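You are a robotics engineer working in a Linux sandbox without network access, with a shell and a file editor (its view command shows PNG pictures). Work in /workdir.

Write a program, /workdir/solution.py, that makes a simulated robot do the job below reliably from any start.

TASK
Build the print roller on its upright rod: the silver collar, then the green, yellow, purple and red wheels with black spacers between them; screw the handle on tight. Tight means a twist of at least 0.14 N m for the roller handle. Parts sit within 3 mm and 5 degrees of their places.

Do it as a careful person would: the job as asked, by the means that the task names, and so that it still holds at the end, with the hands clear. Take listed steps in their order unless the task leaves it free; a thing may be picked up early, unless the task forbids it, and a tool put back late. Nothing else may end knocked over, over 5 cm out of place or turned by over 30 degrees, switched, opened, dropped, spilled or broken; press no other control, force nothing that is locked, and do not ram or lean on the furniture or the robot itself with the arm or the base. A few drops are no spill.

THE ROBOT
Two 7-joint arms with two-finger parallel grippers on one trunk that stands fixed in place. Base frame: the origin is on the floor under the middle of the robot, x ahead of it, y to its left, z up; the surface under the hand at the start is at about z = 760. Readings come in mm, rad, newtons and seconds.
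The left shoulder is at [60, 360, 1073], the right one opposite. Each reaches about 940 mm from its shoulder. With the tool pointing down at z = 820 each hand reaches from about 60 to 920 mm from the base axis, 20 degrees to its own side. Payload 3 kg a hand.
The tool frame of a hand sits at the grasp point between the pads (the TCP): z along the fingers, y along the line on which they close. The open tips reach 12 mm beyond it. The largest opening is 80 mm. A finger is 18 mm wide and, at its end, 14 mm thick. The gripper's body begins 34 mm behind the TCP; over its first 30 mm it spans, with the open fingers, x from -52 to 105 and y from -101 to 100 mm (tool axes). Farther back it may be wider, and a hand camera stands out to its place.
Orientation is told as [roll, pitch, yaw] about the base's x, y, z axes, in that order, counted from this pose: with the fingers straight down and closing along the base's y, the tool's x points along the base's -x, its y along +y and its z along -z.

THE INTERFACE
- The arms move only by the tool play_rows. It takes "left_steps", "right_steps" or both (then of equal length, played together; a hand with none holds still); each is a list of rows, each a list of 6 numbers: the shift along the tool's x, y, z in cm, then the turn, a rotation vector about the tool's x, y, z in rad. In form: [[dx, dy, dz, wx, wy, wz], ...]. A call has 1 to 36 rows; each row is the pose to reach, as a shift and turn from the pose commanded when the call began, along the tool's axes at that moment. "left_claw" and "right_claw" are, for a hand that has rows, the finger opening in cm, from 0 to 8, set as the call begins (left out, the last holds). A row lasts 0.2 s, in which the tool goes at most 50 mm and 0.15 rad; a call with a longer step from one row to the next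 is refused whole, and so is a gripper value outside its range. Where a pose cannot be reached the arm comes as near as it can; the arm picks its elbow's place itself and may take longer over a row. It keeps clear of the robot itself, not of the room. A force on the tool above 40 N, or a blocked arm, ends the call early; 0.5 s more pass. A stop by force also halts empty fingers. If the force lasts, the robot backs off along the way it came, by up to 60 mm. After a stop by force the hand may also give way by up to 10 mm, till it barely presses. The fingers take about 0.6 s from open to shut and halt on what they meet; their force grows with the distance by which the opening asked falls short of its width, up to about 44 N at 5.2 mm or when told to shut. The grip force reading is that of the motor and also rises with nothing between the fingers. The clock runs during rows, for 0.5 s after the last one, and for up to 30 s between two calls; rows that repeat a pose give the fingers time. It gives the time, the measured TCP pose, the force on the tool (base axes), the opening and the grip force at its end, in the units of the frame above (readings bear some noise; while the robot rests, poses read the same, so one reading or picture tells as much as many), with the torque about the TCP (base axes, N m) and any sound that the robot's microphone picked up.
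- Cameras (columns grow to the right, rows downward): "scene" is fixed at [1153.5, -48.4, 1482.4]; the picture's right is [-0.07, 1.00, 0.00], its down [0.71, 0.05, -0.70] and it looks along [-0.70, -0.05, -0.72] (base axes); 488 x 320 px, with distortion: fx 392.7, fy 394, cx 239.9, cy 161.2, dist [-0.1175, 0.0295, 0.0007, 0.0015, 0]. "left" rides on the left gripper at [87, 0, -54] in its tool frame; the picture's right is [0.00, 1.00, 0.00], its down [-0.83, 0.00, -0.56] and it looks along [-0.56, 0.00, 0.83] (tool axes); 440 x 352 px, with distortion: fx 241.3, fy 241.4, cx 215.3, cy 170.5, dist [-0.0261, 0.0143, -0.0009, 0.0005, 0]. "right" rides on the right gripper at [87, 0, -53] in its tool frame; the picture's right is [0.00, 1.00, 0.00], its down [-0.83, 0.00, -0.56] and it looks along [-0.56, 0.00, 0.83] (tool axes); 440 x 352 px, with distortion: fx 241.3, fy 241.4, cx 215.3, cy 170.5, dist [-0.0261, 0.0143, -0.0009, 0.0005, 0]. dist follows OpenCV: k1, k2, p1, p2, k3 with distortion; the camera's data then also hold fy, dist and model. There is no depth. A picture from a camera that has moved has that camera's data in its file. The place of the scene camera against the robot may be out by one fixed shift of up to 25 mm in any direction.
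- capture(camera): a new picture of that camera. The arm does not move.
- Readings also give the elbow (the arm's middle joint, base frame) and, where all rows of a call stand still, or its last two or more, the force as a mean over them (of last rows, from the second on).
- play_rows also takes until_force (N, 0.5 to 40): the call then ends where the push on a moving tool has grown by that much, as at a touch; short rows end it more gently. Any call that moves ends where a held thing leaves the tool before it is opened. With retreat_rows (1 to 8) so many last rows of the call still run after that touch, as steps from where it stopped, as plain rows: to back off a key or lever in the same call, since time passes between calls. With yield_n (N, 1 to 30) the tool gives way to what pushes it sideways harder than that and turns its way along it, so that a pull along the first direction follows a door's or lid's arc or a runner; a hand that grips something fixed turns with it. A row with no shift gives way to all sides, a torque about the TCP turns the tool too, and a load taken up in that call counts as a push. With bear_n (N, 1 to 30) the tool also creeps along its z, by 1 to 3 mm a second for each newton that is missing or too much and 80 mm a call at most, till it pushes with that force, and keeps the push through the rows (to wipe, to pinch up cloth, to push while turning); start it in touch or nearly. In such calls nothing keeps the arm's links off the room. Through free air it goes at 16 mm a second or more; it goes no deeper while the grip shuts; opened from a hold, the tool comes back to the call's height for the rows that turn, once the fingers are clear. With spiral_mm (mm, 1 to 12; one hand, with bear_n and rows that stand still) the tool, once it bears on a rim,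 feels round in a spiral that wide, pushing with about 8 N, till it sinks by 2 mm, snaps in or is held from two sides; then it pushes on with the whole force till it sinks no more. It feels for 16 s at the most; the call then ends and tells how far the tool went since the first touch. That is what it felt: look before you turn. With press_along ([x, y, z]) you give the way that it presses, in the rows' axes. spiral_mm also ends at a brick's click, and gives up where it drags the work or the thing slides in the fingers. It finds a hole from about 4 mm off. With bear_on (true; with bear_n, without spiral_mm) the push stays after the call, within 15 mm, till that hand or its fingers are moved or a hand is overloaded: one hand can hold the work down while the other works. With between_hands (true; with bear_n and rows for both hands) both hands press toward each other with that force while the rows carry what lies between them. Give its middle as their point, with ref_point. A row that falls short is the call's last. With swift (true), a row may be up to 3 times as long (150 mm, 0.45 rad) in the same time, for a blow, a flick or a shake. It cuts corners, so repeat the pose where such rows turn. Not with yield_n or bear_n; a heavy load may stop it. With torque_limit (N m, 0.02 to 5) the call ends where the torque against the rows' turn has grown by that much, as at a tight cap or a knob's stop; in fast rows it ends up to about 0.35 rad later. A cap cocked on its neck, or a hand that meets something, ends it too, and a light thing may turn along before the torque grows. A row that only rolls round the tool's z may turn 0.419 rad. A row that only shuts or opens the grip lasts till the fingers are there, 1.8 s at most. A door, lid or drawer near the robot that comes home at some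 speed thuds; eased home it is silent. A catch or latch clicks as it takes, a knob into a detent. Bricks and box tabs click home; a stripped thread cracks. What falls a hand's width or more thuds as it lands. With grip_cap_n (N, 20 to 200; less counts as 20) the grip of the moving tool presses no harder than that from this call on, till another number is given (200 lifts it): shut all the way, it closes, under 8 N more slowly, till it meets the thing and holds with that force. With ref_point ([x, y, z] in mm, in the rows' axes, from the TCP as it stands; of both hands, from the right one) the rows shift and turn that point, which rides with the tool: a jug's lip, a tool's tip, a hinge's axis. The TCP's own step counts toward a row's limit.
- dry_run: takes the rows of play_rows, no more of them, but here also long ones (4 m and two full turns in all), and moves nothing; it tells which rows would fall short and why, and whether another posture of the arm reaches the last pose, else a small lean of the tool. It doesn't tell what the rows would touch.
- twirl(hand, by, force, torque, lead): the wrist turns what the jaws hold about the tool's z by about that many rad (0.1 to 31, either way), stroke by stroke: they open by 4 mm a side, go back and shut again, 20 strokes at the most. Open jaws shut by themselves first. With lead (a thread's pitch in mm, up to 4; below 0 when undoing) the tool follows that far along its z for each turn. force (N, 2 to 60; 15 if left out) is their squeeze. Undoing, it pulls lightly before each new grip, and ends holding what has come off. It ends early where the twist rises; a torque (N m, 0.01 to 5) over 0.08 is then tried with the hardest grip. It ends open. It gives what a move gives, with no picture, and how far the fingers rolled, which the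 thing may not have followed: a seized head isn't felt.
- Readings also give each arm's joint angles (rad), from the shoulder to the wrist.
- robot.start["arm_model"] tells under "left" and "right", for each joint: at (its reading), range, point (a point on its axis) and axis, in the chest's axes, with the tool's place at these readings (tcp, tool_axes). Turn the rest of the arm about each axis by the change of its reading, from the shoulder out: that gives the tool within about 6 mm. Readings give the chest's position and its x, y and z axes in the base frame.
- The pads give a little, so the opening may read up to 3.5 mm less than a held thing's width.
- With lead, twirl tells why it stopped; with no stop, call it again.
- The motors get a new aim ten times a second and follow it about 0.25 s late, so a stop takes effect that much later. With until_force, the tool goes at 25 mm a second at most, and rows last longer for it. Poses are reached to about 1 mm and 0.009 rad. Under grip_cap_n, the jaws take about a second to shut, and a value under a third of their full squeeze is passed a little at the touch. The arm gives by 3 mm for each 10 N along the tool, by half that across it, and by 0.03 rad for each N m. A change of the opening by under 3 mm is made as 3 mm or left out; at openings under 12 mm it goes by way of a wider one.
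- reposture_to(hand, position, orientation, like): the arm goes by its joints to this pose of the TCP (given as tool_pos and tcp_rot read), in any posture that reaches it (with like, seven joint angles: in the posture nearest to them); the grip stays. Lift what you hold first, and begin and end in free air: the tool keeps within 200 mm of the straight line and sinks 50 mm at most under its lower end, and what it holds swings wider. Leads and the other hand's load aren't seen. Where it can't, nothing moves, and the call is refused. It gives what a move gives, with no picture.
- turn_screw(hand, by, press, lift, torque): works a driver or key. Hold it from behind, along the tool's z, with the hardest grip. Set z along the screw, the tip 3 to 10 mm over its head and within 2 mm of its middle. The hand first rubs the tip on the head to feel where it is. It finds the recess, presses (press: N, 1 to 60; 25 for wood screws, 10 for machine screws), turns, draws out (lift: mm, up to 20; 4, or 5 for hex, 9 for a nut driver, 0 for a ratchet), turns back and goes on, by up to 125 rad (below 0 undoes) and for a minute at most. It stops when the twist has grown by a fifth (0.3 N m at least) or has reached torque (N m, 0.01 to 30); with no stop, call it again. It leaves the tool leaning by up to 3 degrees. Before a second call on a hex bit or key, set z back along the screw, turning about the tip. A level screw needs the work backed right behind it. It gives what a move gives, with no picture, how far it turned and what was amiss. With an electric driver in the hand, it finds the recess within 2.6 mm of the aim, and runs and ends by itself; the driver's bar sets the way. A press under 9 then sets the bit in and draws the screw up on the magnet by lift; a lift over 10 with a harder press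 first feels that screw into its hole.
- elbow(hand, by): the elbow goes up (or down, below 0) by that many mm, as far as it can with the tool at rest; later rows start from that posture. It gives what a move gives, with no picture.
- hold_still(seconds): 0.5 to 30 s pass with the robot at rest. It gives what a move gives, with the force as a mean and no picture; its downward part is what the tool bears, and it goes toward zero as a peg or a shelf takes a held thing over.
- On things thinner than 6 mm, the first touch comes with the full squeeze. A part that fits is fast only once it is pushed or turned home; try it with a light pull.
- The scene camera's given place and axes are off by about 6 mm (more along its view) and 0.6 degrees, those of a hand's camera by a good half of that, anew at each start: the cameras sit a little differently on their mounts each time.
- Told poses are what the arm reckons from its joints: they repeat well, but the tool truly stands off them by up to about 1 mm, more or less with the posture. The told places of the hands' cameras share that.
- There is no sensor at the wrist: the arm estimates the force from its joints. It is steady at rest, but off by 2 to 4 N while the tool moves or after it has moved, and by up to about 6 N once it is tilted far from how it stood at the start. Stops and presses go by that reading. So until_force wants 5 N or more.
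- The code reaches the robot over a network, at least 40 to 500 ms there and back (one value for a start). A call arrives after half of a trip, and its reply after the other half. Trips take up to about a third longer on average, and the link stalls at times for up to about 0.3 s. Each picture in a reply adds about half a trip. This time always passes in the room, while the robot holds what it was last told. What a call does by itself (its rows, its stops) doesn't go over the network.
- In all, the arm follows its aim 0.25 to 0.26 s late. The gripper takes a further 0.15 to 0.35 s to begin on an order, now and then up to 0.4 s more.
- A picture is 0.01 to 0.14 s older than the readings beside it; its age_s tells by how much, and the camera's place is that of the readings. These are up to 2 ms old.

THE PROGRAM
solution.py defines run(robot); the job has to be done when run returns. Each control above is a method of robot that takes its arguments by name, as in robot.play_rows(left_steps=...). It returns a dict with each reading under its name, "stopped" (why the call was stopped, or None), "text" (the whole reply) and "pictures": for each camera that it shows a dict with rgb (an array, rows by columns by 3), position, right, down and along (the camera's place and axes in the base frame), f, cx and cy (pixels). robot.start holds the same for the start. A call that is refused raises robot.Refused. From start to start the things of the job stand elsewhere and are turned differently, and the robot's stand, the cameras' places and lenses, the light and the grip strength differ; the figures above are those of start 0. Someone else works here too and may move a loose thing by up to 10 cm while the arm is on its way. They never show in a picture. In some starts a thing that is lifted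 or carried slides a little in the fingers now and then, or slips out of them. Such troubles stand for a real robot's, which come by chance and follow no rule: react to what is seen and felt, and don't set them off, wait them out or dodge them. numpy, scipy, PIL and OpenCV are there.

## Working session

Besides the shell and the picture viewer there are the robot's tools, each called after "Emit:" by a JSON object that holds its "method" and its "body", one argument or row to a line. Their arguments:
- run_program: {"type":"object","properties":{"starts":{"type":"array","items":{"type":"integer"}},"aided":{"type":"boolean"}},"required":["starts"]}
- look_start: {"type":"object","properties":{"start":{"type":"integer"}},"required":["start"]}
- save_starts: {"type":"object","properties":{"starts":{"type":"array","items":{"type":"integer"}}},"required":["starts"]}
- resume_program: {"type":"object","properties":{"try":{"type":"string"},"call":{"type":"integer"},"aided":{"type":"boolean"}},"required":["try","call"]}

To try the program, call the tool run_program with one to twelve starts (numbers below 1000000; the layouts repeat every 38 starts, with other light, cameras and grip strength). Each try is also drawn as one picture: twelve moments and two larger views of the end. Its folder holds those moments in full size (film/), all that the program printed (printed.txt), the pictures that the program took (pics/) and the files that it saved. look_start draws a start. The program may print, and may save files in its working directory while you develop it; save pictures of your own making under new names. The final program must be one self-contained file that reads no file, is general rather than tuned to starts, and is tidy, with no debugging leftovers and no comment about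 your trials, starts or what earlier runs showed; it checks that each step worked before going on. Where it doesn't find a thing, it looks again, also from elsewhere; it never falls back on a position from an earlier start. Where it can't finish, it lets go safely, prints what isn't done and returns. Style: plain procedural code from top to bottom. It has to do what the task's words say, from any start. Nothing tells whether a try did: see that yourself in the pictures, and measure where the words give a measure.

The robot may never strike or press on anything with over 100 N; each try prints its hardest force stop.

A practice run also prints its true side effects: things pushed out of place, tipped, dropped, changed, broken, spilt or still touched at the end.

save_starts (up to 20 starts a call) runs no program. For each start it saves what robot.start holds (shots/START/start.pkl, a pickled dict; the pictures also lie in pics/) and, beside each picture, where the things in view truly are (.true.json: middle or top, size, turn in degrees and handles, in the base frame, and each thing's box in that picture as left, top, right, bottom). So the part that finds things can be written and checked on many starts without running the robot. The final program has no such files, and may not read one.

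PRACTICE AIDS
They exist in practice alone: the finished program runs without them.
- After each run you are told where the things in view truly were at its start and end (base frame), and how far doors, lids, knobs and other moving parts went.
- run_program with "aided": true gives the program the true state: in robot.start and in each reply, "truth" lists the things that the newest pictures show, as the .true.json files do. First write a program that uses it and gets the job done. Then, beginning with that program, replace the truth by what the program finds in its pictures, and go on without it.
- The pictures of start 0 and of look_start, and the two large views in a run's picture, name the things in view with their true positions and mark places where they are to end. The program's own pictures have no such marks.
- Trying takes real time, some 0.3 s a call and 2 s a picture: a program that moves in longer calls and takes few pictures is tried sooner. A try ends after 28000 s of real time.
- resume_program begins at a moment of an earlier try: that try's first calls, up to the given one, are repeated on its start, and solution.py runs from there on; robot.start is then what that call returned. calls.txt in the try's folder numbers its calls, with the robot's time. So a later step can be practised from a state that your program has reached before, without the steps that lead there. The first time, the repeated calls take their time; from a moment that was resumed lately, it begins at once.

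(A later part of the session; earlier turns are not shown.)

View /workdir/runs/049_start275/film.png

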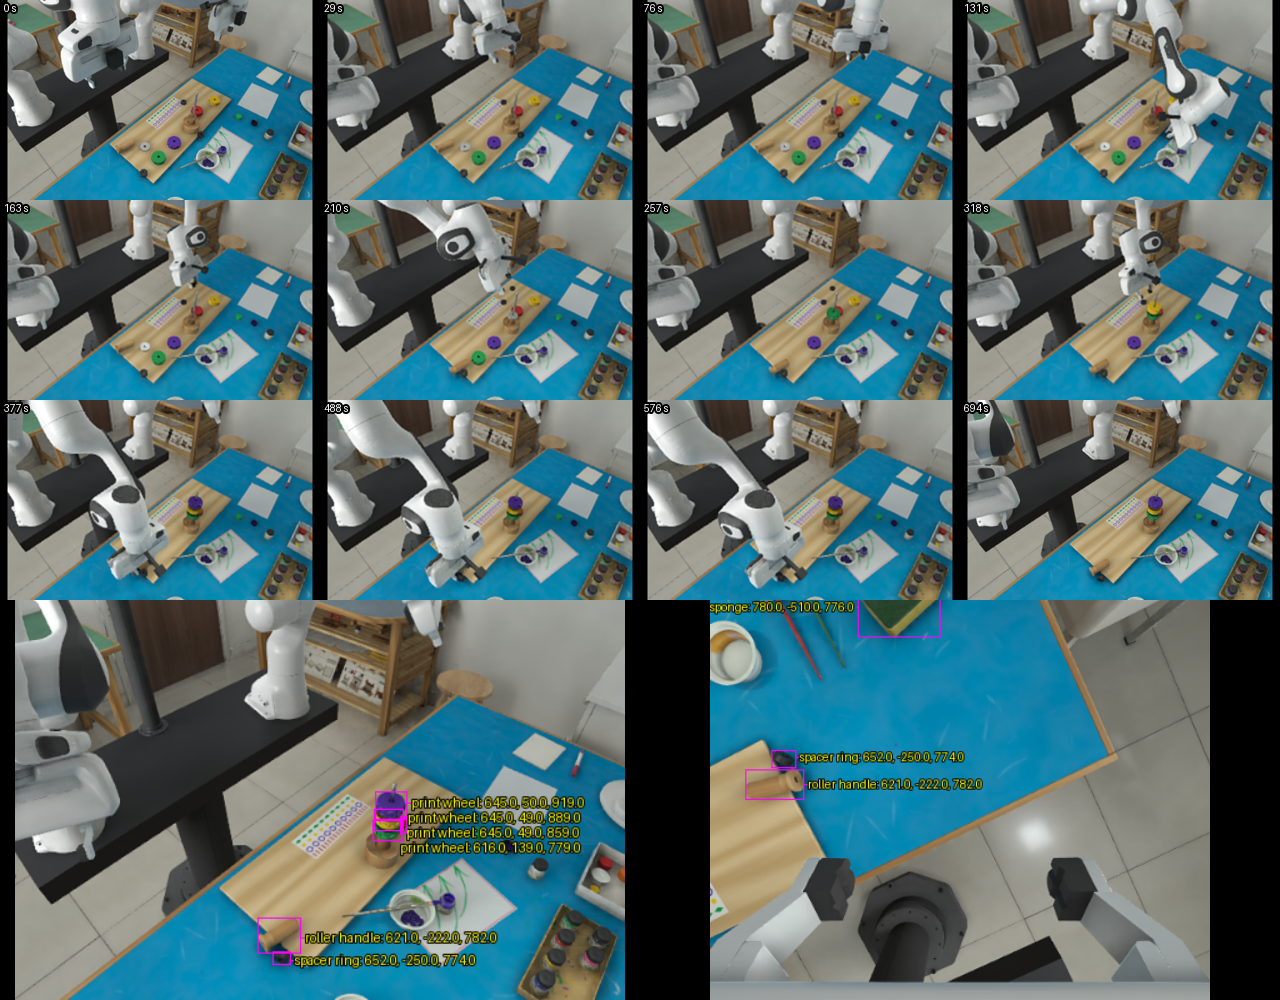

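```bash
cd /workdir; cat src/40_plan.py
```

```text
# ---------------------------------------------------------------- planning grips

def box_points(x, y, z, spacing=7.0):
    lines = np.meshgrid(*[np.linspace(a, b, int((b - a) / spacing) + 2) for a, b in (x, y, z)], indexing="ij")
    on_face = np.any([np.isin(line, span) for line, span in zip(lines, (x, y, z))], axis=0)
    return np.stack([line[on_face] for line in lines], axis=1)


def finger_points(low, high):
    """The room that both fingers sweep between two openings, in the tool's frame."""
    one = np.vstack([box_points((-9, 9), (low / 2, high / 2 + 14), (-5, 12), 5),
                     box_points((-10, 10), (low / 2 + 6, high / 2 + 21), (-16, -12), 5),
                     box_points((-11, 11), (low / 2 + 8, high / 2 + 27), (-34, -24), 5)])
    return np.vstack([one, one * [1, -1, 1]])


BODY = np.vstack([box_points((-21, 21), (-102, 102), (-70, -34), 10),
                  box_points((-31, 31), (-102, 102), (-125, -75), 12),
                  box_points((-52, -28), (-16, 16), (-78, -41)),
                  box_points((73, 106), (-15, 15), (-83, -48)),
                  box_points((25, 75), (-5, 5), (-92, -70))])
# Balls (x, y, z, radius) that fill the arm: behind the hand in the tool's frame, and about the wrist
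# with x along the forearm and y toward the side on which its housing stands out.
NECK_BALLS = np.array([(0, y, -135, 34) for y in (-62, 62)] + [(0, 0, z, 50) for z in range(-135, -280, -25)])
WRIST_BALLS = np.array([(0, -25, 0, 55), (0, 5, 0, 53), (0, 35, 0, 53), (0, 62, 0, 52), (0, 85, 0, 50),
                        (-40, 85, 0, 46), (-80, 85, 0, 42), (-120, 80, 0, 40), (-160, 70, 0, 42), (-200, 40, 0, 50),
                        (-240, 0, 0, 60)])


def arm_balls(hand, pose):
    """Balls that hold the wrist and the forearm at a pose, wherever the arm is likely to put its elbow."""
    axes = tool_axes(*pose[3:])
    along, flange = axes[:, 2], pose[:3] - 207 * axes[:, 2]
    ahead = heading(bearing(hand, flange))
    balls = [np.c_[pose[:3] + NECK_BALLS[:, :3] @ axes.T, NECK_BALLS[:, 3]]]
    for swing in (-0.45, 0.0, 0.45):
        forearm = ahead
        for _ in range(2):
            side = unit(np.cross(along, forearm + 0.3 * ahead))
            wrist = flange - 88 * np.cross(side, along)
            span, arm = np.linalg.norm(wrist - shoulder(hand)), unit(wrist - shoulder(hand))
            bend = 0.21 + np.arccos(min(1.0, (span ** 2 + 393 ** 2 - 327 ** 2) / (2 * span * 393)))
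            forearm = np.cos(bend) * arm + np.sin(bend) * ([np.sin(swing), np.cos(swing)] @ square_to(arm))
        balls += [np.c_[wrist + WRIST_BALLS[:, :2] @ [forearm, SIDE[hand] * side], WRIST_BALLS[:, 3]],
                  np.r_[(wrist + flange) / 2, 55]]
    return np.vstack(balls)


def extent(part):
    """How far a part reaches below, and above, its middle."""
    radius, length = SIZE[part["kind"]]
    upright = min(1.0, abs(part["axis"][2]))
    return length / 2 * upright + radius * np.sqrt(1 - upright ** 2)


def leans(part):
    return part["kind"] != "handle" and 0.3 < part["axis"][2] < 0.99


def width_of(kind, axis):
    """What the fingers span of a part whose axis is given in the tool's frame."""
    return SIZE[kind][1] if abs(axis[1]) > 0.7 else 2 * SIZE[kind][0]


def room_around(point, without, built, shrink=0):
    """Everything near a point, as layers: a height, the level distances to what is that high, and whether it is sure.

    Pictures overstate the size of the other things on the table: their topmost layer is only a doubtful one,
    and they may be shrunk by some mm.
    """
    corner = np.round(point[:2]) - 400
    points = grid(corner + 400, (400, 400), 1)
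    others = (on_area(cv2.erode(state["clutter"], disc(shrink)), points) > 0.5) * CLUTTER_TOPS
    heights = np.where(beyond_board(points)[0].max(2) < 0, BOARD, TABLE)
    heights = np.float32(np.maximum(heights, others[..., :-1].max(2)))
    posts = [(state["rod"], radius + 2 * (ROD_TOP + high > HOLDER_TOP), ROD_TOP + high)
             for radius, _, _, high in roller_shape(built)]
    posts += [(place, SIZE[part["kind"]][0] + 3 * (part["kind"] == "handle"), part["centre"][2] + extent(part) + 1)
              for part in state["parts"] if part is not without for place in spine(part)]
    for place, radius, top in sorted(posts, key=lambda post: post[2]):
        cv2.circle(heights, np.round(place[1::-1] - corner[::-1]).astype(int), round(radius),
                   BOARD + 5 * np.ceil((top - BOARD - 1.5) / 5), -1)
    layers = [(top, heights < top, True) for top in np.unique(heights)]
    layers.append((CLUTTER_TOPS[-1], others[..., -1] == 0, False))
    return corner, [(top, cv2.distanceTransform(np.uint8(free), cv2.DIST_L2, 5), sure) for top, free, sure in layers]


def distances(room, points):
    """For each layer: how far the points lie beside and above it, whether it is ground, and whether it is sure."""
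    corner, layers = room
    i, j = np.clip(np.round(points[:, :2] - corner).astype(int), 0, 799).T
    return [(distance[i, j] - 1, points[:, 2] - top, top <= BOARD, sure) for top, distance, sure in layers]


def free_radius(room, points):
    """The least level distance of the points from what stands on the board or the table."""
    return min(beside.min() for beside, _, ground, sure in distances(room, points) if sure and not ground)


def clearance(room, hand, pose, fingers):
    """The least distance of hand and arm from the things about; the finger tips may skim table and board."""
    axes, balls = tool_axes(*pose[3:]), arm_balls(hand, pose)
    gaps = [np.maximum(beside, above * (skim if ground else 1) if sure else np.maximum(above, 4.5 + above / 8)).min()
            for points, skim in ((fingers, 12), (BODY, 1.5))
            for beside, above, ground, sure in distances(room, pose[:3] + points @ axes.T)]
    gaps += [(np.hypot(beside, np.maximum(above, 0)) - balls[:, 3]).min() - 3
             for beside, above, _, _ in distances(room, balls)]
    return min(gaps)


def pad_contact(part, pose):
    """The length of the part's axis that lies between the pads."""
    length = SIZE[part["kind"]][1]
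    line = part["centre"] + np.linspace(-0.45, 0.45, 40)[:, None] * length * part["axis"]
    x, _, z = ((line - pose[:3]) @ tool_axes(*pose[3:])).T
    return 0.9 * length * np.mean((np.abs(x) < 8.5) & (z > -5) & (z < 11.5))


def upright_pitch(axis):
    """The pitch at which a held part stands upright, from its axis in the tool's frame; pi if there is none."""
    return np.arctan2(axis[0], -axis[2]) if abs(axis[1]) < 0.7 else np.pi


def ready_for_rod(axis):
    return np.radians(16) < upright_pitch(axis) < np.radians(50)


def depth_on_rod(held, pitch):
    """How far below the rod's tip the hand can go with a threaded part before the tip meets the gripper's body."""
    axes = tool_axes(0, pitch)
    body = BODY @ axes.T
    return body[np.abs(body[:, 0] - axes[0] @ held["offset"]) < 6.5, 2].min() - 9


def tip_depth(pitch):
    return 12 * np.cos(pitch) + 9 * abs(np.sin(pitch))


def grip_poses(part):
    """Poses in which the pads lie on opposite sides of a part."""
    centre, axis = part["centre"], part["axis"]
    if part["kind"] == "handle" and axis[2] < 0.9:
        toward_tip = np.arctan2(-axis[1], -axis[0])
        ways = [(toward_tip, STANDING_PITCH - np.arccos(axis[2]), along) for along in (12, 20)]
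        ways += [(toward_tip + quarter * np.pi / 2, pitch, along) for quarter in range(4) for pitch in PITCHES[1:]
                 for along in ([0] if quarter % 2 else [-12, 0, 12])]
        return [np.r_[centre[:2] + along * axis[:2], level + tip_depth(pitch), yaw, pitch]
                for yaw, pitch, along in ways for level in {centre[2] - 11, max(centre[2] - 11, BOARD + 1.5)}]
    lowest = max(centre[2] - 9, centre[2] - extent(part) + 1.2, TABLE + 1.2)
    if part["kind"] == "handle":
        lowest = centre[2] + 8
    return [np.r_[centre[:2] + aside * heading(yaw)[:2], level + tip_depth(pitch), yaw, pitch]
            for yaw in YAWS if abs(heading(yaw + np.pi / 2) @ axis) < 0.25
            for pitch in PITCHES for level in {lowest, max(lowest, BOARD + 1.2)}
            for aside in ([0] if axis[2] > 0.99 else [-4, 0, 4])]


def middle_yaw(hand, point):
    """The yaw at which the wrist is in the middle of its travel."""
    return bearing(hand, point) - SIDE[hand] * 0.8


def reachable_yaw(hand, pose):
    """The pose with its yaw counted the way round that suits the wrist, or None if the arm cannot take it."""
    middle = middle_yaw(hand, pose)
    pose = np.r_[pose[:3], middle + wrap(pose[3] - middle), pose[4]]
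    return pose if abs(pose[3] - middle) < 2.5 and spare_reach(hand, pose) > 8 else None


def ease(hand, pose):
    """How well a pose suits an arm; where it already hovers counts for it, where it has failed against it."""
    def near(other, distance, angle):
        return np.linalg.norm(other[:2] - pose[:2]) < distance and np.abs(other[3:] - pose[3:]).max() < angle

    failures = sum(other == hand and near(tried, 10, 0.25) for other, tried in state["failed"])
    return (min(spare_reach(hand, pose), 60) / 15 + np.tanh(SIDE[hand] * pose[1] / 80)
            - abs(pose[3] - outward_yaw(hand, pose)) + 3 * near(pose_of(hand), 15, 0.2) - 10 * failures)


def grip_merit(pose, part):
    """How well a grip suits the part and what is to follow; a steep one carries the first parts far down the rod."""
    axis, best = part["axis"] @ tool_axes(*pose[3:]), PITCHES[0] if part["kind"] in ORDER[:2] else LEAN
    onward = 8 - 12 * abs(upright_pitch(axis) - best) if ready_for_rod(axis) else 0.0
    if part["kind"] == "handle" and abs(upright_pitch(axis) - STANDING_PITCH) < 0.01:
        onward = 12 - abs((pose[:3] - part["centre"]) @ part["axis"] - 12) / 3
    return onward + min(pad_contact(part, pose), 8) - 12 * min(abs(axis[1]), 0.4)


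def ranked(poses, merit):
    """The poses that either arm can take, as (merit, hand, pose), the best first."""
    choices = [(hand, reachable_yaw(hand, pose)) for pose in poses for hand in SIDE]
    choices = [(merit(pose) + ease(hand, pose), hand, pose) for hand, pose in choices if pose is not None]
    return sorted(choices, key=lambda choice: -choice[0])


def clear_merit(clear):
    return 6 * np.log(np.clip(clear, 0.1, 14)) - 8 * (clear < 3)


def plan_grip(part, room):
    """The best way to take a part: a dict, or None."""
    poses, best = [pose for pose in grip_poses(part) if pad_contact(part, pose) > 3.5], None
    for merit, hand, pose in ranked(poses, lambda pose: grip_merit(pose, part)):
        if best and merit + clear_merit(14) + 4 < best["score"]:
            break
        width = width_of(part["kind"], part["axis"] @ tool_axes(*pose[3:]))
        for opening in {min(80, width + 20), width + 10}:
            clear = clearance(room, hand, pose, finger_points(width, opening))
            score = merit + clear_merit(clear) + (opening - width) / 5
            if clear > 1 and (best is None or score > best["score"]):
                best = {"part": part, "hand": hand, "pose": pose, "opening": opening, "clear": clear, "score": score}
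    return best


def clear_of(plan):
    return plan["clear"] if plan else 0.0


def drag_ends(part, room):
    """Places on the mat a short way off to which a disc can slide, the most open first."""
    (radius, length), ends = SIZE[part["kind"]], []
    for shift in [distance * heading(yaw) for distance in (30, 50, 80) for yaw in YAWS[::2]]:
        centre = np.r_[(part["centre"] + shift)[:2], TABLE + length / 2]
        path = centre - np.outer(np.linspace(0, 0.8, 9), shift)
        if beyond_board(centre)[0].max() > radius + 1 and free_radius(room, path) > radius + 3:
            openness = min(free_radius(room, centre[None]), 70) + 0.3 * np.linalg.norm((centre - state["rod"])[:2])
            ends.append((openness - 0.2 * np.linalg.norm(shift), {**part, "centre": centre, "axis": UP}))
    return [moved for _, moved in sorted(ends, key=lambda end: -end[0]) if well_on_table(moved["centre"])]


def edge_pose(point, yaw, pitch):
    """The pose in which the lowest edge of the finger tips runs through a point."""
    return np.r_[point - tool_axes(yaw, pitch) @ [-9, 0, 12], yaw, pitch]


def plan_drag(part, room):
    """The best way to drag a disc over the mat, with the shut fingers on its top, to where it can be gripped.

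    The board's wood holds a disc back more than the fingers do, so none is dragged there.
    """
    if part["kind"] == "handle" or beyond_board(part["centre"])[0].max() < 0:
        return None
    poses = [edge_pose(part["centre"] + extent(part) * UP, yaw, pitch) for yaw in YAWS for pitch in DRAG_PITCHES]
    shut, apart, starts = finger_points(0, 0), finger_points(40, 40), []
    for merit, hand, pose in ranked(poses, lambda pose: 0.0):
        clear = min(clearance(room, hand, pose, shut), clearance(room, hand, shifted(pose, HOVER * UP), apart))
        if clear > 3:
            starts.append((merit, hand, pose, clear))
    for moved in drag_ends(part, room)[:12] if starts else []:
        shift, plans = moved["centre"] - part["centre"], []
        for merit, hand, pose, clear in starts:
            later = [shifted(pose, shift * [along, along, 1]) for along in (0.3, 0.6, 1.0)]
            clear = min(clear, *(clearance(room, hand, step, shut) for step in later))
            if clear > 3 and spare_reach(hand, later[-1]) > 8:
                plans.append({"part": part, "hand": hand, "pose": pose, "opening": 40, "clear": clear,
                              "score": merit + clear_merit(clear), "moved": moved})
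        if plans and clear_of(plan_grip(moved, room)) > 3.5:
            return max(plans, key=lambda plan: plan["score"])
    return None


def nudges_along(way, part, room):
    """The ways of pushing a leaning disc in a direction with the pad of one open finger, hung just behind it."""
    radius, length = SIZE[part["kind"]]
    opening, push, downhill = 2 * radius + 16, (radius + 6) * way, unit(part["axis"] * [1, 1, 0])
    centre = np.r_[(part["centre"] + (radius - 2) * way + 2 * downhill)[:2], TABLE + length / 2]
    if way @ downhill < 0.35 or not well_on_table(centre) or free_radius(room, centre[None]) < radius:
        return
    fingers, moved = finger_points(opening, opening), {**part, "centre": centre, "axis": UP}
    for aside in (4, 8, 11):
        poses = [edge_pose(np.r_[(part["centre"] + 5 * way + aside * heading(yaw))[:2], BOARD + 1.5], yaw, pitch)
                 for yaw in np.arctan2(way[1], way[0]) + np.radians([-90, 90]) for pitch in DRAG_PITCHES[1:]]
        for merit, hand, pose in ranked(poses, lambda pose: 8 * way @ downhill - aside / 2):
            clear = clearance(room, hand, pose, fingers)
            for shift in (push, HOVER * UP, push + HOVER * UP) if clear > 1.5 else ():
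                clear = min(clear, clearance(room, hand, shifted(pose, shift), fingers))
            if clear > 1.5 and spare_reach(hand, shifted(pose, push)) > 0:
                yield {"part": part, "hand": hand, "pose": pose, "opening": opening, "clear": clear,
                       "score": merit + clear_merit(clear), "moved": moved, "push": push}


def plan_nudge(part, room):
    """The best way to push a leaning disc off the board's edge, so that it lies flat where it can be got at."""
    plans = [max(nudges_along(heading(angle), part, room), key=lambda plan: plan["score"], default=None)
             for angle in np.radians(np.arange(-178, 180, 4))]
    for plan in sorted(filter(None, plans), key=lambda plan: -plan["score"])[:12:4]:
        if clear_of(plan_grip(plan["moved"], room)) > 3 or plan_drag(plan["moved"], room):
            return plan
    return None


def plan_take(parts):
    """How to grip one of these parts or, where none has room for that, how to move one out first; or None.

    A leaning disc is never pressed on, as it could tip up under the fingers and jam.
    """
    for shrink in (0, 5, 12, 40):
        rooms = [(part, room_around(part["centre"], part, state["built"], shrink)) for part in parts]
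        plans = [plan_grip(*room) for room in rooms]
        if not any(plans) or (max(map(clear_of, plans)) < 3 and not shrink):
            moves = [plan_nudge(part, room) if leans(part) else plan_drag(part, room) for part, room in rooms]
            plans = moves if any(moves) else plans
        if any(plans):
            return max(filter(None, plans), key=lambda plan: plan["score"])
    return None


def sideways_yaw(hand, point):
    """The yaw at which a nearly level hand points across the table, as its wrist allows."""
    return bearing(hand, point) + SIDE[hand] * 2.3


def plan_rest(hand, held, pitch):
    """The pose in which a held part rests on the freest spot of the board; a lying handle's bore faces outward."""
    (middle, turn), kind = state["board"], held["kind"]
    room = room_around(middle, None, state["built"])
    axis, width = tool_axes(0, pitch) @ held["axis"], width_of(kind, held["axis"])
    height, fingers, choices = BOARD + extent({"kind": kind, "axis": axis}), finger_points(width, width + 20), []
    for x, y in grid(np.zeros(2), BOARD_HALF - 50, 20).reshape(-1, 2):
        spot = np.r_[middle, height] + x * heading(turn) + y * heading(turn + np.pi / 2)
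        yaw = sideways_yaw(hand, spot) if pitch > 1 else outward_yaw(hand, spot)
        if axis[2] < 0.7:
            aside = wrap(SIDE[hand] * 0.5 - np.arctan2(-axis[1], -axis[0]))
            yaw = middle_yaw(hand, spot) + np.clip(aside, -2.3, 2.3)
        pose = np.r_[spot - tool_axes(yaw, pitch) @ held["offset"], yaw, pitch]
        pose = pose if pitch > 1 else reachable_yaw(hand, pose)
        if pose is not None and spare_reach(hand, pose) > 15:
            free = free_radius(room, spot[None])
            clear = clearance(room, hand, shifted(pose, 5 * UP), fingers)
            handy = -0.15 * abs(spot[1] - SIDE[hand] * 200) - 0.1 * abs(x)
            choices.append((min(free, 130) + 3 * min(free, 50) + 8 * min(clear, 15) + handy, pose))
    if not choices:
        raise Stuck("no spot on the board can be reached")
    return max(choices, key=lambda choice: choice[0])[1]
```

```bash
cd /workdir; ls runs/049_start275/pics | grep png | tr '\n' ' '; echo; sed -n 140,200p runs/049_start275/calls.txt | tr '\n' ';'; cat dev/mont.py; cat src/35_find.py
```

```text
000_left.png 000_right.png 000_scene.png 007_left.png 010_right.png 014_left.png 017_left.png 019_left.png 023_right.png 025_right.png 031_left.png 039_left.png 054_left.png 059_left.png 071_right.png 074_right.png 079_right.png 082_right.png 090_right.png 093_right.png 099_right.png 103_right.png 112_right.png 116_left.png 122_left.png 124_left.png 134_left.png 136_left.png 141_left.png 144_left.png 153_left.png 156_left.png 162_left.png 164_left.png 172_left.png 175_right.png 181_right.png 183_right.png 191_right.png 194_right.png 205_right.png 208_left.png 210_left.png 213_right.png 216_right.png 219_left.png 221_left.png 224_right.png 227_right.png 230_left.png 232_left.png 235_right.png 238_right.png 241_left.png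 243_left.png 246_right.png 249_right.png 252_left.png 254_left.png 257_right.png 260_right.png 263_left.png 265_left.png 268_right.png 271_right.png 274_left.png 276_left.png 279_right.png 281_right.png 285_left.png 287_left.png 290_right.png 292_right.png 295_left.png 298_left.png 301_right.png 303_right.png 306_left.png 308_left.png 312_right.png 
140 333.5 s play_rows;141 334.3 s play_rows;142 337.0 s play_rows;143 338.6 s play_rows;144 339.6 s play_rows;145 341.1 s play_rows;146 341.2 s capture;147 345.2 s play_rows;148 349.2 s play_rows;149 349.2 s capture;150 351.4 s play_rows;151 353.1 s play_rows;152 355.2 s play_rows;153 356.0 s play_rows;154 356.0 s capture;155 359.9 s play_rows;156 360.0 s capture;157 361.7 s play_rows;158 362.5 s play_rows;159 363.3 s play_rows;160 365.8 s play_rows;161 367.2 s play_rows;162 368.2 s play_rows;163 369.7 s play_rows;164 369.8 s capture;165 376.7 s play_rows;166 376.8 s capture;167 382.6 s play_rows;168 383.6 s play_rows;169 385.1 s play_rows;170 386.7 s play_rows;171 388.3 s play_rows;172 389.9 s play_rows;173 391.4 s play_rows;174 392.4 s play_rows;175 398.6 s play_rows;176 398.7 s capture;177 403.9 s play_rows;178 406.8 s play_rows;179 407.0 s capture;180 412.2 s play_rows;181 412.2 s capture;182 416.1 s play_rows;183 419.1 s play_rows;184 419.1 s capture;185 428.0 s play_rows;186 428.1 s capture;187 433.5 s play_rows;188 436.4 s play_rows;189 436.5 s capture;190 441.7 s play_rows;191 441.8 s capture;192 445.7 s play_rows;193 448.7 s play_rows;194 448.8 s capture;195 458.2 s play_rows;196 458.2 s capture;197 463.4 s play_rows;198 466.3 s play_rows;199 466.4 s capture;200 471.6 s play_rows;import sys
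from PIL import Image, ImageDraw
def mont(files,out,cols=3,scale=1.0,labels=None):
    ims=[Image.open(f).convert('RGB') for f in files]
    w=int(max(i.width for i in ims)*scale);h=int(max(i.height for i in ims)*scale)
    rows=(len(ims)+cols-1)//cols
    M=Image.new('RGB',(w*cols,h*rows))
    for k,i in enumerate(ims):
        i=i.resize((int(i.width*scale),int(i.height*scale)),Image.LANCZOS)
        ImageDraw.Draw(i).text((3,3),labels[k] if labels else files[k][-28:],fill=(255,255,0))
        M.paste(i,((k%cols)*w,(k//cols)*h))
    M.save(out)
if __name__=='__main__':
    mont(sys.argv[4:],sys.argv[1],int(sys.argv[2]),float(sys.argv[3]))


def colour_masks(rgb):
    hue, saturation, value = cv2.split(cv2.cvtColor(cv2.GaussianBlur(rgb, (0, 0), 0.7), cv2.COLOR_RGB2HSV))

    def tinted(middle, width, least, most=1.0):
        return (np.abs((hue - middle + 180) % 360 - 180) < width) & (saturation > least) & (saturation <= most)

    masks = {"green": tinted(140, 25, 0.45), "yellow": tinted(46, 15, 0.7), "purple": tinted(262, 28, 0.4),
             "red": tinted(0, 14, 0.55), "mat": tinted(196, 24, 0.55), "wood": tinted(32, 18, 0.24, 0.76),
             "collar": (saturation < 0.25) & (value > 0.16),
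             "paper": (saturation < 0.25) & (value > 0.55 * np.median(value)),
             "spacer": (value < 0.45) & (saturation * value < 0.09) & (value < 0.7 * np.median(value))}
    return {kind: mask.astype(np.float32) for kind, mask in masks.items()}


def look(hand):
    """Take a picture with a hand's camera; what its fingers hide is marked."""
    picture = state["robot"].capture(camera=hand)["pictures"][hand]
    if "mount" not in state[hand] and state[hand]["gap"] > 75:
        calibrate(hand, picture)
    view = view_of(hand, picture)
    view["masks"] = colour_masks(view["rgb"])
    for finger in np.split(finger_points(state[hand]["gap"], state[hand]["gap"]), 2):
        cover(view, pose_of(hand)[:3] + finger @ state[hand]["axes"].T)
    if state.get("board"):
        mark_handle_wood(view)
    return view


def mark_handle_wood(view):
    """The handle's wood is a little redder than the board's."""
    rgb, wood = cv2.GaussianBlur(view["rgb"], (0, 0), 1.2) + 0.01, view["masks"]["wood"]
    redness, points = np.log(rgb[..., 0] / rgb[..., 1]), grid(state["board"][0], BOARD_HALF, 4)
    on_board = from_above(view, redness, points, BOARD)[from_above(view, wood * view["open"], points, BOARD) > 0.9]
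    plain = np.median(on_board) if len(on_board) > 300 else 0.1
    for name, least in (("redder", 0.0), ("handle", 0.6)):
        view["masks"][name] = np.float32(wood * np.clip((redness - plain) / 0.06, least, 1))


def roller_shape(built):
    """The holder, the rod and what is on it, with heights counted from the rod's top."""
    sections = [(HOLDER_RADIUS, BOARD, HOLDER_TOP), (13, HOLDER_TOP, FLANGE_TOP - 5), (17, FLANGE_TOP - 5, FLANGE_TOP)]
    for kind in built:
        sections.append((SHAPE[kind][0][0], sections[-1][2], sections[-1][2] + SIZE[kind][1]))
    sections.append((4, sections[-1][2], max(ROD_TOP, sections[-1][2] + 1)))
    return [(radius, 0, low - ROD_TOP, high - ROD_TOP) for radius, low, high in sections]


def without_roller(view):
    view = {**view, "open": view["open"].copy()}
    for radius, _, low, high in roller_shape(state["built"]):
        ring = state["rod"] + circle(radius + 1.5)
        cover(view, np.vstack([ring + low * UP, ring + high * UP]))
    return view


def grid(centre, half, cell=CELL):
    """Level points in rows along x and columns along y."""
    return np.moveaxis(np.mgrid[-half[0]:half[0]:cell, -half[1]:half[1]:cell], 0, -1) + centre[:2]


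def from_above(view, image, points, height):
    return sample(image, project(view, np.dstack([points, np.full(points.shape[:2], height)])))


def bare_mat(views, points, height):
    """Where any picture shows the mat, and where any shows the place at all."""
    seen = np.array([from_above(view, view["open"], points, height) > 0.99 for view in views])
    mat = np.array([from_above(view, view["masks"]["mat"], points, height) > 0.5 for view in views])
    return (seen & mat).any(0), seen.any(0)


def table_top(mat):
    """The outline of the mat, filled."""
    mat = cv2.morphologyEx(mat.astype(np.uint8), cv2.MORPH_OPEN, np.ones((4, 4)))
    return cv2.fillConvexPoly(np.zeros_like(mat), cv2.convexHull(cv2.findNonZero(mat)), 1) if mat.any() else mat


def find_board(views):
    """The middle of the work board and its turn, or None."""
    points = grid(np.array([650.0, 0.0]), (450, 600), 3)
    mat, seen = bare_mat(views, points, BOARD)
    solid = cv2.morphologyEx(table_top(mat) * (seen & ~mat), cv2.MORPH_OPEN,
                             cv2.getStructuringElement(cv2.MORPH_ELLIPSE, (27, 27)))
    for contour in cv2.findContours(solid, cv2.RETR_EXTERNAL, cv2.CHAIN_APPROX_SIMPLE)[0]:
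        middle, size, turn = cv2.minAreaRect(points[contour[:, 0, 1], contour[:, 0, 0]].astype(np.float32))
        if np.abs(np.sort(size) - 2 * BOARD_HALF).max() < 40:
            return fit_board(views, np.array(middle), wrap(2 * np.radians(turn + 90 * (size[0] > size[1]))) / 2, 8.0)
    return None


def fit_board(views, middle, turn, shift):
    corners = np.array([[1, 1, 0], [1, -1, 0], [-1, -1, 0], [-1, 1, 0]]) * np.r_[BOARD_HALF, 0]
    points, tangents = straight_edges(corners[[[0, 1], [1, 2], [2, 3], [3, 0]]], 40)

    def score(changes, fine):
        turned = Rotation.from_rotvec((turn + changes[:, 2:]) * UP).as_matrix().transpose(0, 2, 1)
        moved = points @ turned + np.c_[middle + changes[:, :2], np.full(len(changes), BOARD)][:, None]
        return sum(edge_score(view, moved, tangents @ turned, np.ones(moved.shape[:2]), fine) for view in views)

    change, _ = search(score, np.array([shift, shift, shift / 400]))
    return middle + change[:2], turn + change[2]


def find_rod(views):
    """The rod's top, from the outline of the holder and the rod near one of the board's long edges."""
    middle, turn = state["board"]
    fits = [fit(views, roller_shape([]), np.r_[middle, ROD_TOP] + side * ROD_OFFSET * heading(turn), UP, 4.0, rounds=2)
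            for side in (1, -1)]
    top, _, score = max(fits, key=lambda found: found[2])
    return top if score > 0.3 else None


def measure_rod(view, shift):
    """Place the rod by its tip in a picture from above it. Tells whether the tip was seen."""
    tip, _, score = fit([view], ROD_TIP, state["rod"], UP, shift, colour="collar", rounds=3)
    if score > 0.4:
        state["rod"] = tip
    return score > 0.4


def beyond_board(points):
    """How far points lie outside the board's edges, along its short and its long side, and these two directions."""
    middle, turn = state["board"]
    ways = np.array([heading(turn), heading(turn + np.pi / 2)])
    local = (points[..., :2] - middle) @ ways[:, :2].T
    return np.abs(local) - BOARD_HALF, np.sign(local)[..., None] * ways


def at_rest(kind, place):
    """Centre and axis of a disc at a place: flat on the board, flat on the table or leaning on the board's edge."""
    radius, _, _, half = SHAPE[kind][0]
    outside, ways = beyond_board(place)
    tilts = np.linspace(np.arcsin((BOARD - TABLE) / (1.0 * radius)), np.arcsin((BOARD - TABLE) / (2 * radius)), 20)
    offsets = ((BOARD - TABLE) / np.sin(tilts) - radius) * np.cos(tilts) + half * np.sin(tilts)
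    if not 0 < outside.max() < offsets[-1]:
        return np.r_[place[:2], (BOARD if outside.max() <= 0 else TABLE) + half], UP
    tilt = np.interp(outside.max(), offsets, tilts)
    return (np.r_[place[:2], TABLE + radius * np.sin(tilt) + half * np.cos(tilt)],
            UP * np.cos(tilt) + ways[outside.argmax()] * np.sin(tilt))


def judged(view, kind, centre, axis, edges):
    """A fitted part, scored by its edges and by how much of it has its colour."""
    core = [(0.7 * radius, 0, 0.85 * low, 0.85 * high) for radius, _, low, high in SHAPE[kind]]
    pixels = project(view, outline(core, centre[None], axis[None], view["eye"])[0])
    seen = sample(view["open"], pixels)
    colour = (sample(view["masks"][kind], pixels) * seen).sum() / max(seen.sum(), 1)
    return {"kind": kind, "centre": centre, "axis": axis, "score": edges * min(1.0, colour / 0.85) ** 2,
            "seen": seen.mean(), "range": np.linalg.norm(view["eye"] - centre)}


def raised(view, point, height):
    """The point on the same line of sight that lies so high over the board or the table."""
    height += BOARD if beyond_board(point)[0].max() < 0 else TABLE
    return point + (view["eye"] - point) * (height - point[2]) / (view["eye"][2] - point[2])


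def fit_on_rim(view, kind, centre):
    """Fit a disc that stands on its rim."""
    centre = raised(view, centre, SHAPE[kind][0][0])
    fits = [fit([view], SHAPE[kind], centre, heading(yaw), 3.0, 0.0, (0.35, 0.0)) for yaw in np.arange(4) * np.pi / 4]
    return judged(view, kind, *max(fits, key=lambda found: found[2]))


def lying(axis):
    """The axis of the handle as it lies pointing this way; its flange raises the end with the bore."""
    return unit(unit(axis * [1, 1, 0]) - 0.06 * UP)


def fit_handle(view, centre, axis):
    """Fit the handle near a place: standing, or lying either way along a direction."""
    shape, height = SHAPE["handle"], np.interp(beyond_board(centre)[0].max(), [0, 25], [BOARD + 14, TABLE + 15])
    fits = [fit([view], shape, raised(view, centre, SIZE["handle"][1] / 2), UP, 6.0, colour="handle", rounds=3)]
    if axis[2] < 0.9:
        fits += [fit([view], shape, np.r_[centre[:2], height], lying(way * axis), 4.0, 2.0, (0.08, 0.04), "handle",
                     rounds=2) for way in (1, -1)]
    return max((judged(view, "handle", *found) for found in fits), key=lambda part: part["score"])


def fit_disc(view, kind, centre):
    """Fit a disc near a place: flat, leaning on the board's edge or, if it is in full view, standing on its rim."""
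    centre = fit([view], SHAPE[kind], *at_rest(kind, centre), 3.0)[0]
    outside, ways = beyond_board(centre)
    poses = [at_rest(kind, centre + by * ways[outside.argmax()]) for by in (-3, 0, 3)]
    fits = [fit([view], SHAPE[kind], np.r_[centre[:2], height], np.array(axis), 1.5, 0.7, [0.06 * (axis[2] < 1)] * 2)
            for height, *axis in {(place[2], *axis) for place, axis in poses}]
    flat = raised(view, centre, SIZE[kind][1] / 2)
    if abs(beyond_board(flat)[0].max() - SIZE[kind][0]) < 4:
        fits.append(fit([view], SHAPE[kind], flat, UP, 1.5, 0.7))
    part = judged(view, kind, *max(fits, key=lambda found: found[2]))
    if part["score"] < 0.55:
        standing = fit_on_rim(view, kind, part["centre"])
        if standing["seen"] > 0.8 and standing["score"] > max(0.52, part["score"] + 0.1):
            return standing
    return part


def peaks(response, least, apart, most=5):
    response = response.copy()
    for _ in range(most):
        place = np.unravel_index(response.argmax(), response.shape)
        if response[place] < least:
            return
        yield place
        cv2.circle(response, (int(place[1]), int(place[0])), int(apart / CELL), 0.0, -1)


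def mean_over(image, kernel):
    return cv2.filter2D(image, -1, kernel.astype(np.float32) / kernel.sum())


def area_seen(view):
    """The part of the work area that a picture shows, and where in it the table is."""
    shown = from_above(view, view["open"], state["area"], BOARD) > 0
    left, top, width, height = cv2.boundingRect(shown * state["on_table"])
    window = np.s_[top:top + height + 1, left:left + width + 1]
    return state["area"][window], state["on_table"][window]


def offsets_within(distance):
    return grid(np.zeros(2), [CELL * (distance // CELL + 0.5)] * 2) + CELL / 2


def disc(radius):
    return np.uint8(np.linalg.norm(offsets_within(radius), axis=2) <= radius)


def on_area(image, points):
    """The values at level points of a map of the work area."""
    return sample(image, (points - state["area"][0, 0])[..., ::-1] / CELL)


def disc_guesses(view, kind, points, on_table):
    radius, length = SHAPE[kind][0][0], SIZE[kind][1]
    distance = np.linalg.norm(offsets_within(radius + 10), axis=2)
    mask = from_above(view, view["masks"][kind] * view["open"], points, BOARD + length / 2)
    inside = mean_over(mask, (distance > 5) & (distance < radius - 2))
    around = mean_over(mask, (distance > radius + 4) & (distance < radius + 10))
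    response = (inside - 0.6 * around) * (inside > 0.55) * on_table
    return [(np.r_[points[place], BOARD], UP) for place in peaks(response, 0.42, radius)]


def handle_guesses(view, points, on_table):
    """Places and directions of bars of redder wood."""
    mask = from_above(view, view["masks"]["redder"] * view["open"], points, BOARD + 12)
    angles, responses = np.linspace(0, np.pi, 18, endpoint=False), []
    for angle in angles:
        u, v = (offsets_within(52) @ heading(angle + turn)[:2] for turn in (0, np.pi / 2))
        halves = [mean_over(mask, (np.abs(u - side) < 17) & (np.abs(v) < 10)) for side in (-17, 17)]
        sides = mean_over(mask, (np.abs(u) < 30) & (np.abs(np.abs(v) - 19) < 4))
        ends = mean_over(mask, (np.abs(np.abs(u) - 45) < 6) & (np.abs(v) < 10))
        responses.append(np.minimum(*halves) - 0.6 * sides - 0.4 * ends)
    responses = np.array(responses) * on_table
    return [(np.r_[points[place], BOARD + 12], heading(angles[responses[:, place[0], place[1]].argmax()]))
            for place in peaks(responses.max(0), 0.3, 45, 3)]


def spine(part):
    """Points along a part's axis that its radius sweeps."""
    return part["centre"] + np.outer(np.linspace(-28, 28, 9) if part["kind"] == "handle" else 0, part["axis"])


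def distance_to(part, points):
    """How far points lie from a part's side, seen from above."""
    return np.linalg.norm(points[:, None, :2] - spine(part)[:, :2], axis=2).min(1) - SIZE[part["kind"]][0]


def clearly_seen(part):
    return part["score"] > (0.28 if part["kind"] == "handle" else 0.52)


def note_parts(view):
    """Bring the list of loose parts up to date with a picture.

    A part noted before loses most of its score if its colour is gone, and yields to any fair fit from close by.
    """
    view = without_roller(view)
    area, wanted = area_seen(view), ORDER[len(state["built"]):]
    guesses = [(kind, *guess) for kind in SIZE if kind in wanted
               for guess in (handle_guesses(view, *area) if kind == "handle" else disc_guesses(view, kind, *area))]
    for part in state["parts"]:
        now = judged(view, part["kind"], part["centre"], part["axis"], 1.0)
        if now["seen"] > 0.6:
            close = now["range"] < 220
            part["score"] = min(part["score"] * (0.85 if now["score"] > 0.4 else 0.2), 0.25 if close else 1.0)
            if part["kind"] == "handle" or close:
                guesses.append((part["kind"], part["centre"], part["axis"]))
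    found = [fit_handle(view, centre, axis) if kind == "handle" else fit_disc(view, kind, centre)
             for kind, centre, axis in guesses]
    found = [part for part in found if part["seen"] > 0.5]
    parts = []
    for part in sorted(state["parts"] + found, key=lambda part: -part["score"]):
        missing = wanted.count(part["kind"]) > [other["kind"] for other in parts].count(part["kind"])
        apart = all(distance_to(other, spine(part)).min() > 0.5 * SIZE[part["kind"]][0] for other in parts)
        if apart and part["score"] > (0.2 if missing else 0.58):
            parts.append(part)
            if clearly_seen(part):
                near = distance_to(part, state["area"].reshape(-1, 2)) < 18
                state["clutter"][near.reshape(state["on_table"].shape)] = 0
    state["parts"] = parts


def standing_things(view, off_board):
    """Where on the table a picture shows something other than the mat or a plain sheet of paper."""
    seen, mat, white = (from_above(view, mask, state["area"], TABLE)
                        for mask in (view["open"], view["masks"]["mat"], view["masks"]["paper"]))
    covered = np.uint8(off_board & (seen > 0.99) & (mat < 0.5))
    solid = cv2.morphologyEx(covered * (white < 0.5), cv2.MORPH_OPEN, disc(6))
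    sheet = cv2.morphologyEx(covered * (1 - cv2.dilate(solid, disc(24))), cv2.MORPH_OPEN, np.ones((15, 15)))
    things = cv2.morphologyEx(covered * (1 - cv2.dilate(sheet, disc(3))), cv2.MORPH_OPEN, np.ones((2, 2)))
    return np.dstack([seen > 0.99, cv2.dilate(things, disc(3))]).astype(np.float32)


def note_table(views):
    """Note where the table is around the board, and how high the other things on it may stand."""
    points = state["area"] = grid(state["board"][0] + [50, 0], (240, 540))
    table = table_top(bare_mat(views, points, TABLE)[0])
    state["on_table"] = cv2.dilate(table, disc(10))
    off_board = (cv2.erode(table, disc(10)) > 0) & (beyond_board(points)[0].max(2) > 15)
    shown = [(view["eye"], standing_things(without_roller(view), off_board)) for view in views]
    state["clutter"] = np.zeros((*table.shape, len(CLUTTER_TOPS)), np.float32)
    for height in np.arange(TABLE + 5, CLUTTER_TOPS[-1], 5):
        seen, filled = sum(on_area(image, eye[:2] + (points - eye[:2]) * (eye[2] - TABLE) / (eye[2] - height))
                           for eye, image in shown).transpose(2, 0, 1)
        state["clutter"][off_board & (seen > 0.5) & (filled > seen - 0.5), np.sum(CLUTTER_TOPS <= height)] = 1


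def well_on_table(point):
    """Whether there is table all round a point."""
    return on_area(state["on_table"], (point + circle(60))[None, :, :2]).all()
```

```bash
cd /workdir; cat src/30_vision.py; cat runs/049_start275/pics/246_right.json
```

```text
# ---------------------------------------------------------------- seeing

def project(view, points):
    local = np.float32((points - view["eye"]) @ view["lens"])
    return local[..., :2] / np.maximum(local[..., 2:], 1.0)


def sample(image, pixels):
    """The image's values at pixel places; 0 outside it."""
    flat = pixels.reshape(-1, pixels.shape[-2], 2).astype(np.float32)
    return cv2.remap(image, flat, None, cv2.INTER_LINEAR).reshape(pixels.shape[:-1] + image.shape[2:])


def cover(view, points):
    """Mark what lies behind a convex body as hidden."""
    hull = cv2.convexHull(np.clip(project(view, points), -3000, 3000).astype(np.int32))
    cv2.fillConvexPoly(view["open"], hull, 0.0)


def view_of(hand, picture):
    """A picture without lens distortion, with its colour slopes at two scales."""
    lens = np.array([[picture["f"], 0, picture["cx"]], [0, picture["fy"], picture["cy"]], [0, 0, 1]])
    rgb = np.asarray(picture["rgb"], np.float32) / 255
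    maps = cv2.initUndistortRectifyMap(lens, np.array(picture["dist"]), None, lens, rgb.shape[1::-1], cv2.CV_32FC1)
    rgb = np.clip(cv2.remap(rgb, *maps, cv2.INTER_CUBIC, borderMode=cv2.BORDER_REPLICATE), 0, 1)
    level = cv2.GaussianBlur(rgb, (0, 0), 4) + 0.12
    channels = np.float32([[1, 0, 0, 2.5], [0, 1, 0, -2.5], [0, 0, 1, 0]])
    slopes = [[cv2.Scharr(cv2.GaussianBlur(rgb, (0, 0), blur), -1, *order, scale=(blur + 0.8) / 32) / level @ channels
               for order in ((1, 0), (0, 1))] for blur in (1.8, 0.7)]
    return {"rgb": rgb, "slopes": slopes, "open": np.ones(rgb.shape[:2], np.float32),
            "eye": picture["position"] + state[hand]["axes"] @ state[hand].get("mount", np.zeros(3)),
            "lens": (lens @ [picture["right"], picture["down"], picture["along"]]).T}


def edge_score(view, points, tangents, weights, fine):
    """How well the picture's edges follow each of many outlines, from 0 to 1."""
    pixels = project(view, points)
    du, dv = np.moveaxis(project(view, points + 0.2 * tangents) - pixels, -1, 0)[..., None]
    right, down = (sample(slope, pixels) for slope in view["slopes"][fine])
    across, lengthwise = (np.sqrt(np.einsum("...c,...c", slope, slope))
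                          for slope in (down * du - right * dv, right * du + down * dv))
    strength = np.maximum(across - lengthwise, 0) / (np.hypot(du, dv)[..., 0] + 1e-6)
    seen = weights * sample(view["open"], pixels)
    return (seen * strength / (strength + 0.08)).sum(-1) / np.maximum(seen.sum(-1), 0.6 * weights.sum(-1) + 1e-9)


def search(score, spread, rounds=1, doubt=0.01):
    """The small change that scores best, by rounds of a narrowing random search, and its score."""
    results = []
    for _ in range(rounds):
        best, shape = np.zeros(len(spread)), np.eye(len(spread))
        for stage in range(10):
            tries = best + RANDOM.standard_normal((120 if stage else 300, len(spread))) @ shape.T
            tries[0] = best
            values = score(tries * spread, stage > 2) - doubt * (tries ** 2).sum(1)
            order = np.argsort(-values)
            best, near = tries[order[0]], tries[order[:12]] - tries[order[0]]
            shape = np.linalg.cholesky(0.5 * near.T @ near / 12 + 0.15 * shape @ shape.T)
        results.append((best * spread, values[order[0]]))
    return max(results, key=lambda found: found[1])


def straight_edges(corners, count=12):
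    """Points and directions along lines given by their ends."""
    starts, ends = np.array(corners, float).transpose(1, 0, 2)
    points = starts + np.linspace(0.1, 0.9, count)[:, None, None] * (ends - starts)
    return points.reshape(-1, 3), np.tile(unit(ends - starts), (count, 1))


def outline(shape, centres, axes, eye):
    """The edges of a turned part in many poses: points, directions and whether the eye sees them."""
    height = ((eye - centres) * axes).sum(1, keepdims=True)
    toward = eye - centres - height * axes + 1e-6
    away = np.linalg.norm(toward, axis=1, keepdims=True)
    pieces, least_count = [], 40 * (np.hypot(away, height).mean() < 125)
    for radius, bore, low, high in shape:
        for ring in filter(None, (radius, bore)):
            turn = np.linspace(0, 2 * np.pi, max(least_count, int(9 * np.sqrt(ring))), endpoint=False)
            pieces += [(ring, turn, end, 0.0) for end in (low, high)]
        graze = np.arccos(radius / np.maximum(away, radius))
        line = np.linspace(low, high, int((high - low) / 3) + 2)[1:-1]
        pieces += [(radius, side * graze, line, 1.0) for side in (-1, 1)]
    ring, turn, z, straight = np.concatenate([np.broadcast_arrays(*piece, away)[:4] for piece in pieces], axis=2,
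                                             dtype=np.float32)
    x, y = ring * np.cos(turn), ring * np.sin(turn)
    dx, dy, dz = np.float32(away) - x, -y, np.float32(height) - z + 1e-6
    closest, seen = -(x * dx + y * dy) / (dx * dx + dy * dy + 1e-9), np.ones(x.shape, bool)
    for radius, bore, low, high in shape:
        ends = [np.clip((end - z) / dz, 0, 1) for end in (low + 0.3, high - 0.3)]
        nearest = np.clip(closest, np.minimum(*ends), np.maximum(*ends))
        least, first, last = ((x + t * dx) ** 2 + (y + t * dy) ** 2 for t in (nearest, *ends))
        seen &= (ends[0] == ends[1]) | (least > (radius - 0.1) ** 2) | (np.maximum(first, last) < (bore + 0.1) ** 2)
    frame = np.stack([toward / away, np.cross(axes, toward / away), axes], axis=1)
    tangents = np.stack([-np.sin(turn) * (1 - straight), np.cos(turn) * (1 - straight), straight], axis=2)
    return centres[:, None] + np.stack([x, y, z], axis=2) @ frame, tangents @ frame, seen


def square_to(axis):
    """Two directions at right angles to an axis; the first is level."""
    level = unit(np.cross(axis, UP) + [1e-6, 0, 0])
    return np.array([level, np.cross(axis, level)])


def fit(views, shape, centre, axis, shift, rise=0.0, tilt=(0.0, 0.0), colour=None, rounds=1):
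    """The pose near the given one in which a turned part best fits the pictures: centre, axis and score."""
    sight = unit(views[0]["eye"] - centre)
    ways = np.vstack([np.eye(3)[:2], sight / max(sight[2], 0.4)])

    def poses(changes):
        return centre + changes[:, :3] @ ways, unit(axis + changes[:, 3:] @ square_to(axis))

    def score(changes, fine):
        centres, axes = poses(changes)
        total = 0.0
        for view in views:
            points, tangents, seen = outline(shape, centres, axes, view["eye"])
            total += edge_score(view, points, tangents, seen, fine)
            if colour:
                inside = project(view, 0.92 * points + 0.08 * centres[:, None])
                total -= 0.5 * (sample(view["open"], inside) * (1 - sample(view["masks"][colour], inside))).mean(1)
        return total / len(views)

    change, value = search(score, np.r_[shift, shift, rise, tilt], rounds)
    centres, axes = poses(change[None])
    return centres[0], axes[0], value


def calibrate(hand, picture):
    """Find how the camera sits on its mount from the edges of the finger pads."""
    view = view_of(hand, picture)
    corners = PAD_CORNERS + [0, state[hand]["gap"] / 2, 0]
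    sides = corners[[[0, 1], [0, 2], [2, 3], [3, 4]]]
    points, tangents = (v @ state[hand]["axes"].T for v in straight_edges(np.vstack([sides, sides * [1, -1, 1]])))

    def score(changes, fine):
        moved = pose_of(hand)[:3] + points - (changes @ state[hand]["axes"].T)[:, None]
        return edge_score(view, moved, tangents, np.ones(moved.shape[:2]), fine)

    change, value = search(score, np.full(3, 4.0), 4, 0.004)
    if value > 0.65:
        state[hand]["mount"] = change
    return value
{"position": [556.1, -38.9, 1101.5], "right": [0.3238, -0.9461, 0.0015], "down": [-0.9437, -0.3229, 0.0731], "along": [-0.0686, -0.025, -0.9974], "f": 241.3, "cx": 215.3, "cy": 170.5, "fy": 241.4, "dist": [-0.0261, 0.0143, -0.0009, 0.0005, 0], "model": "radial", "age_s": 0.092}
```

```bash
cd /workdir; P=runs/049_start275/pics; python3 dev/mont.py /tmp/m.png 3 1.1 $P/023_right.png $P/071_right.png $P/074_right.png $P/093_right.png $P/099_right.png $P/191_right.png $P/194_right.png $P/205_right.png $P/213_right.png
```

```text
(no output)
```

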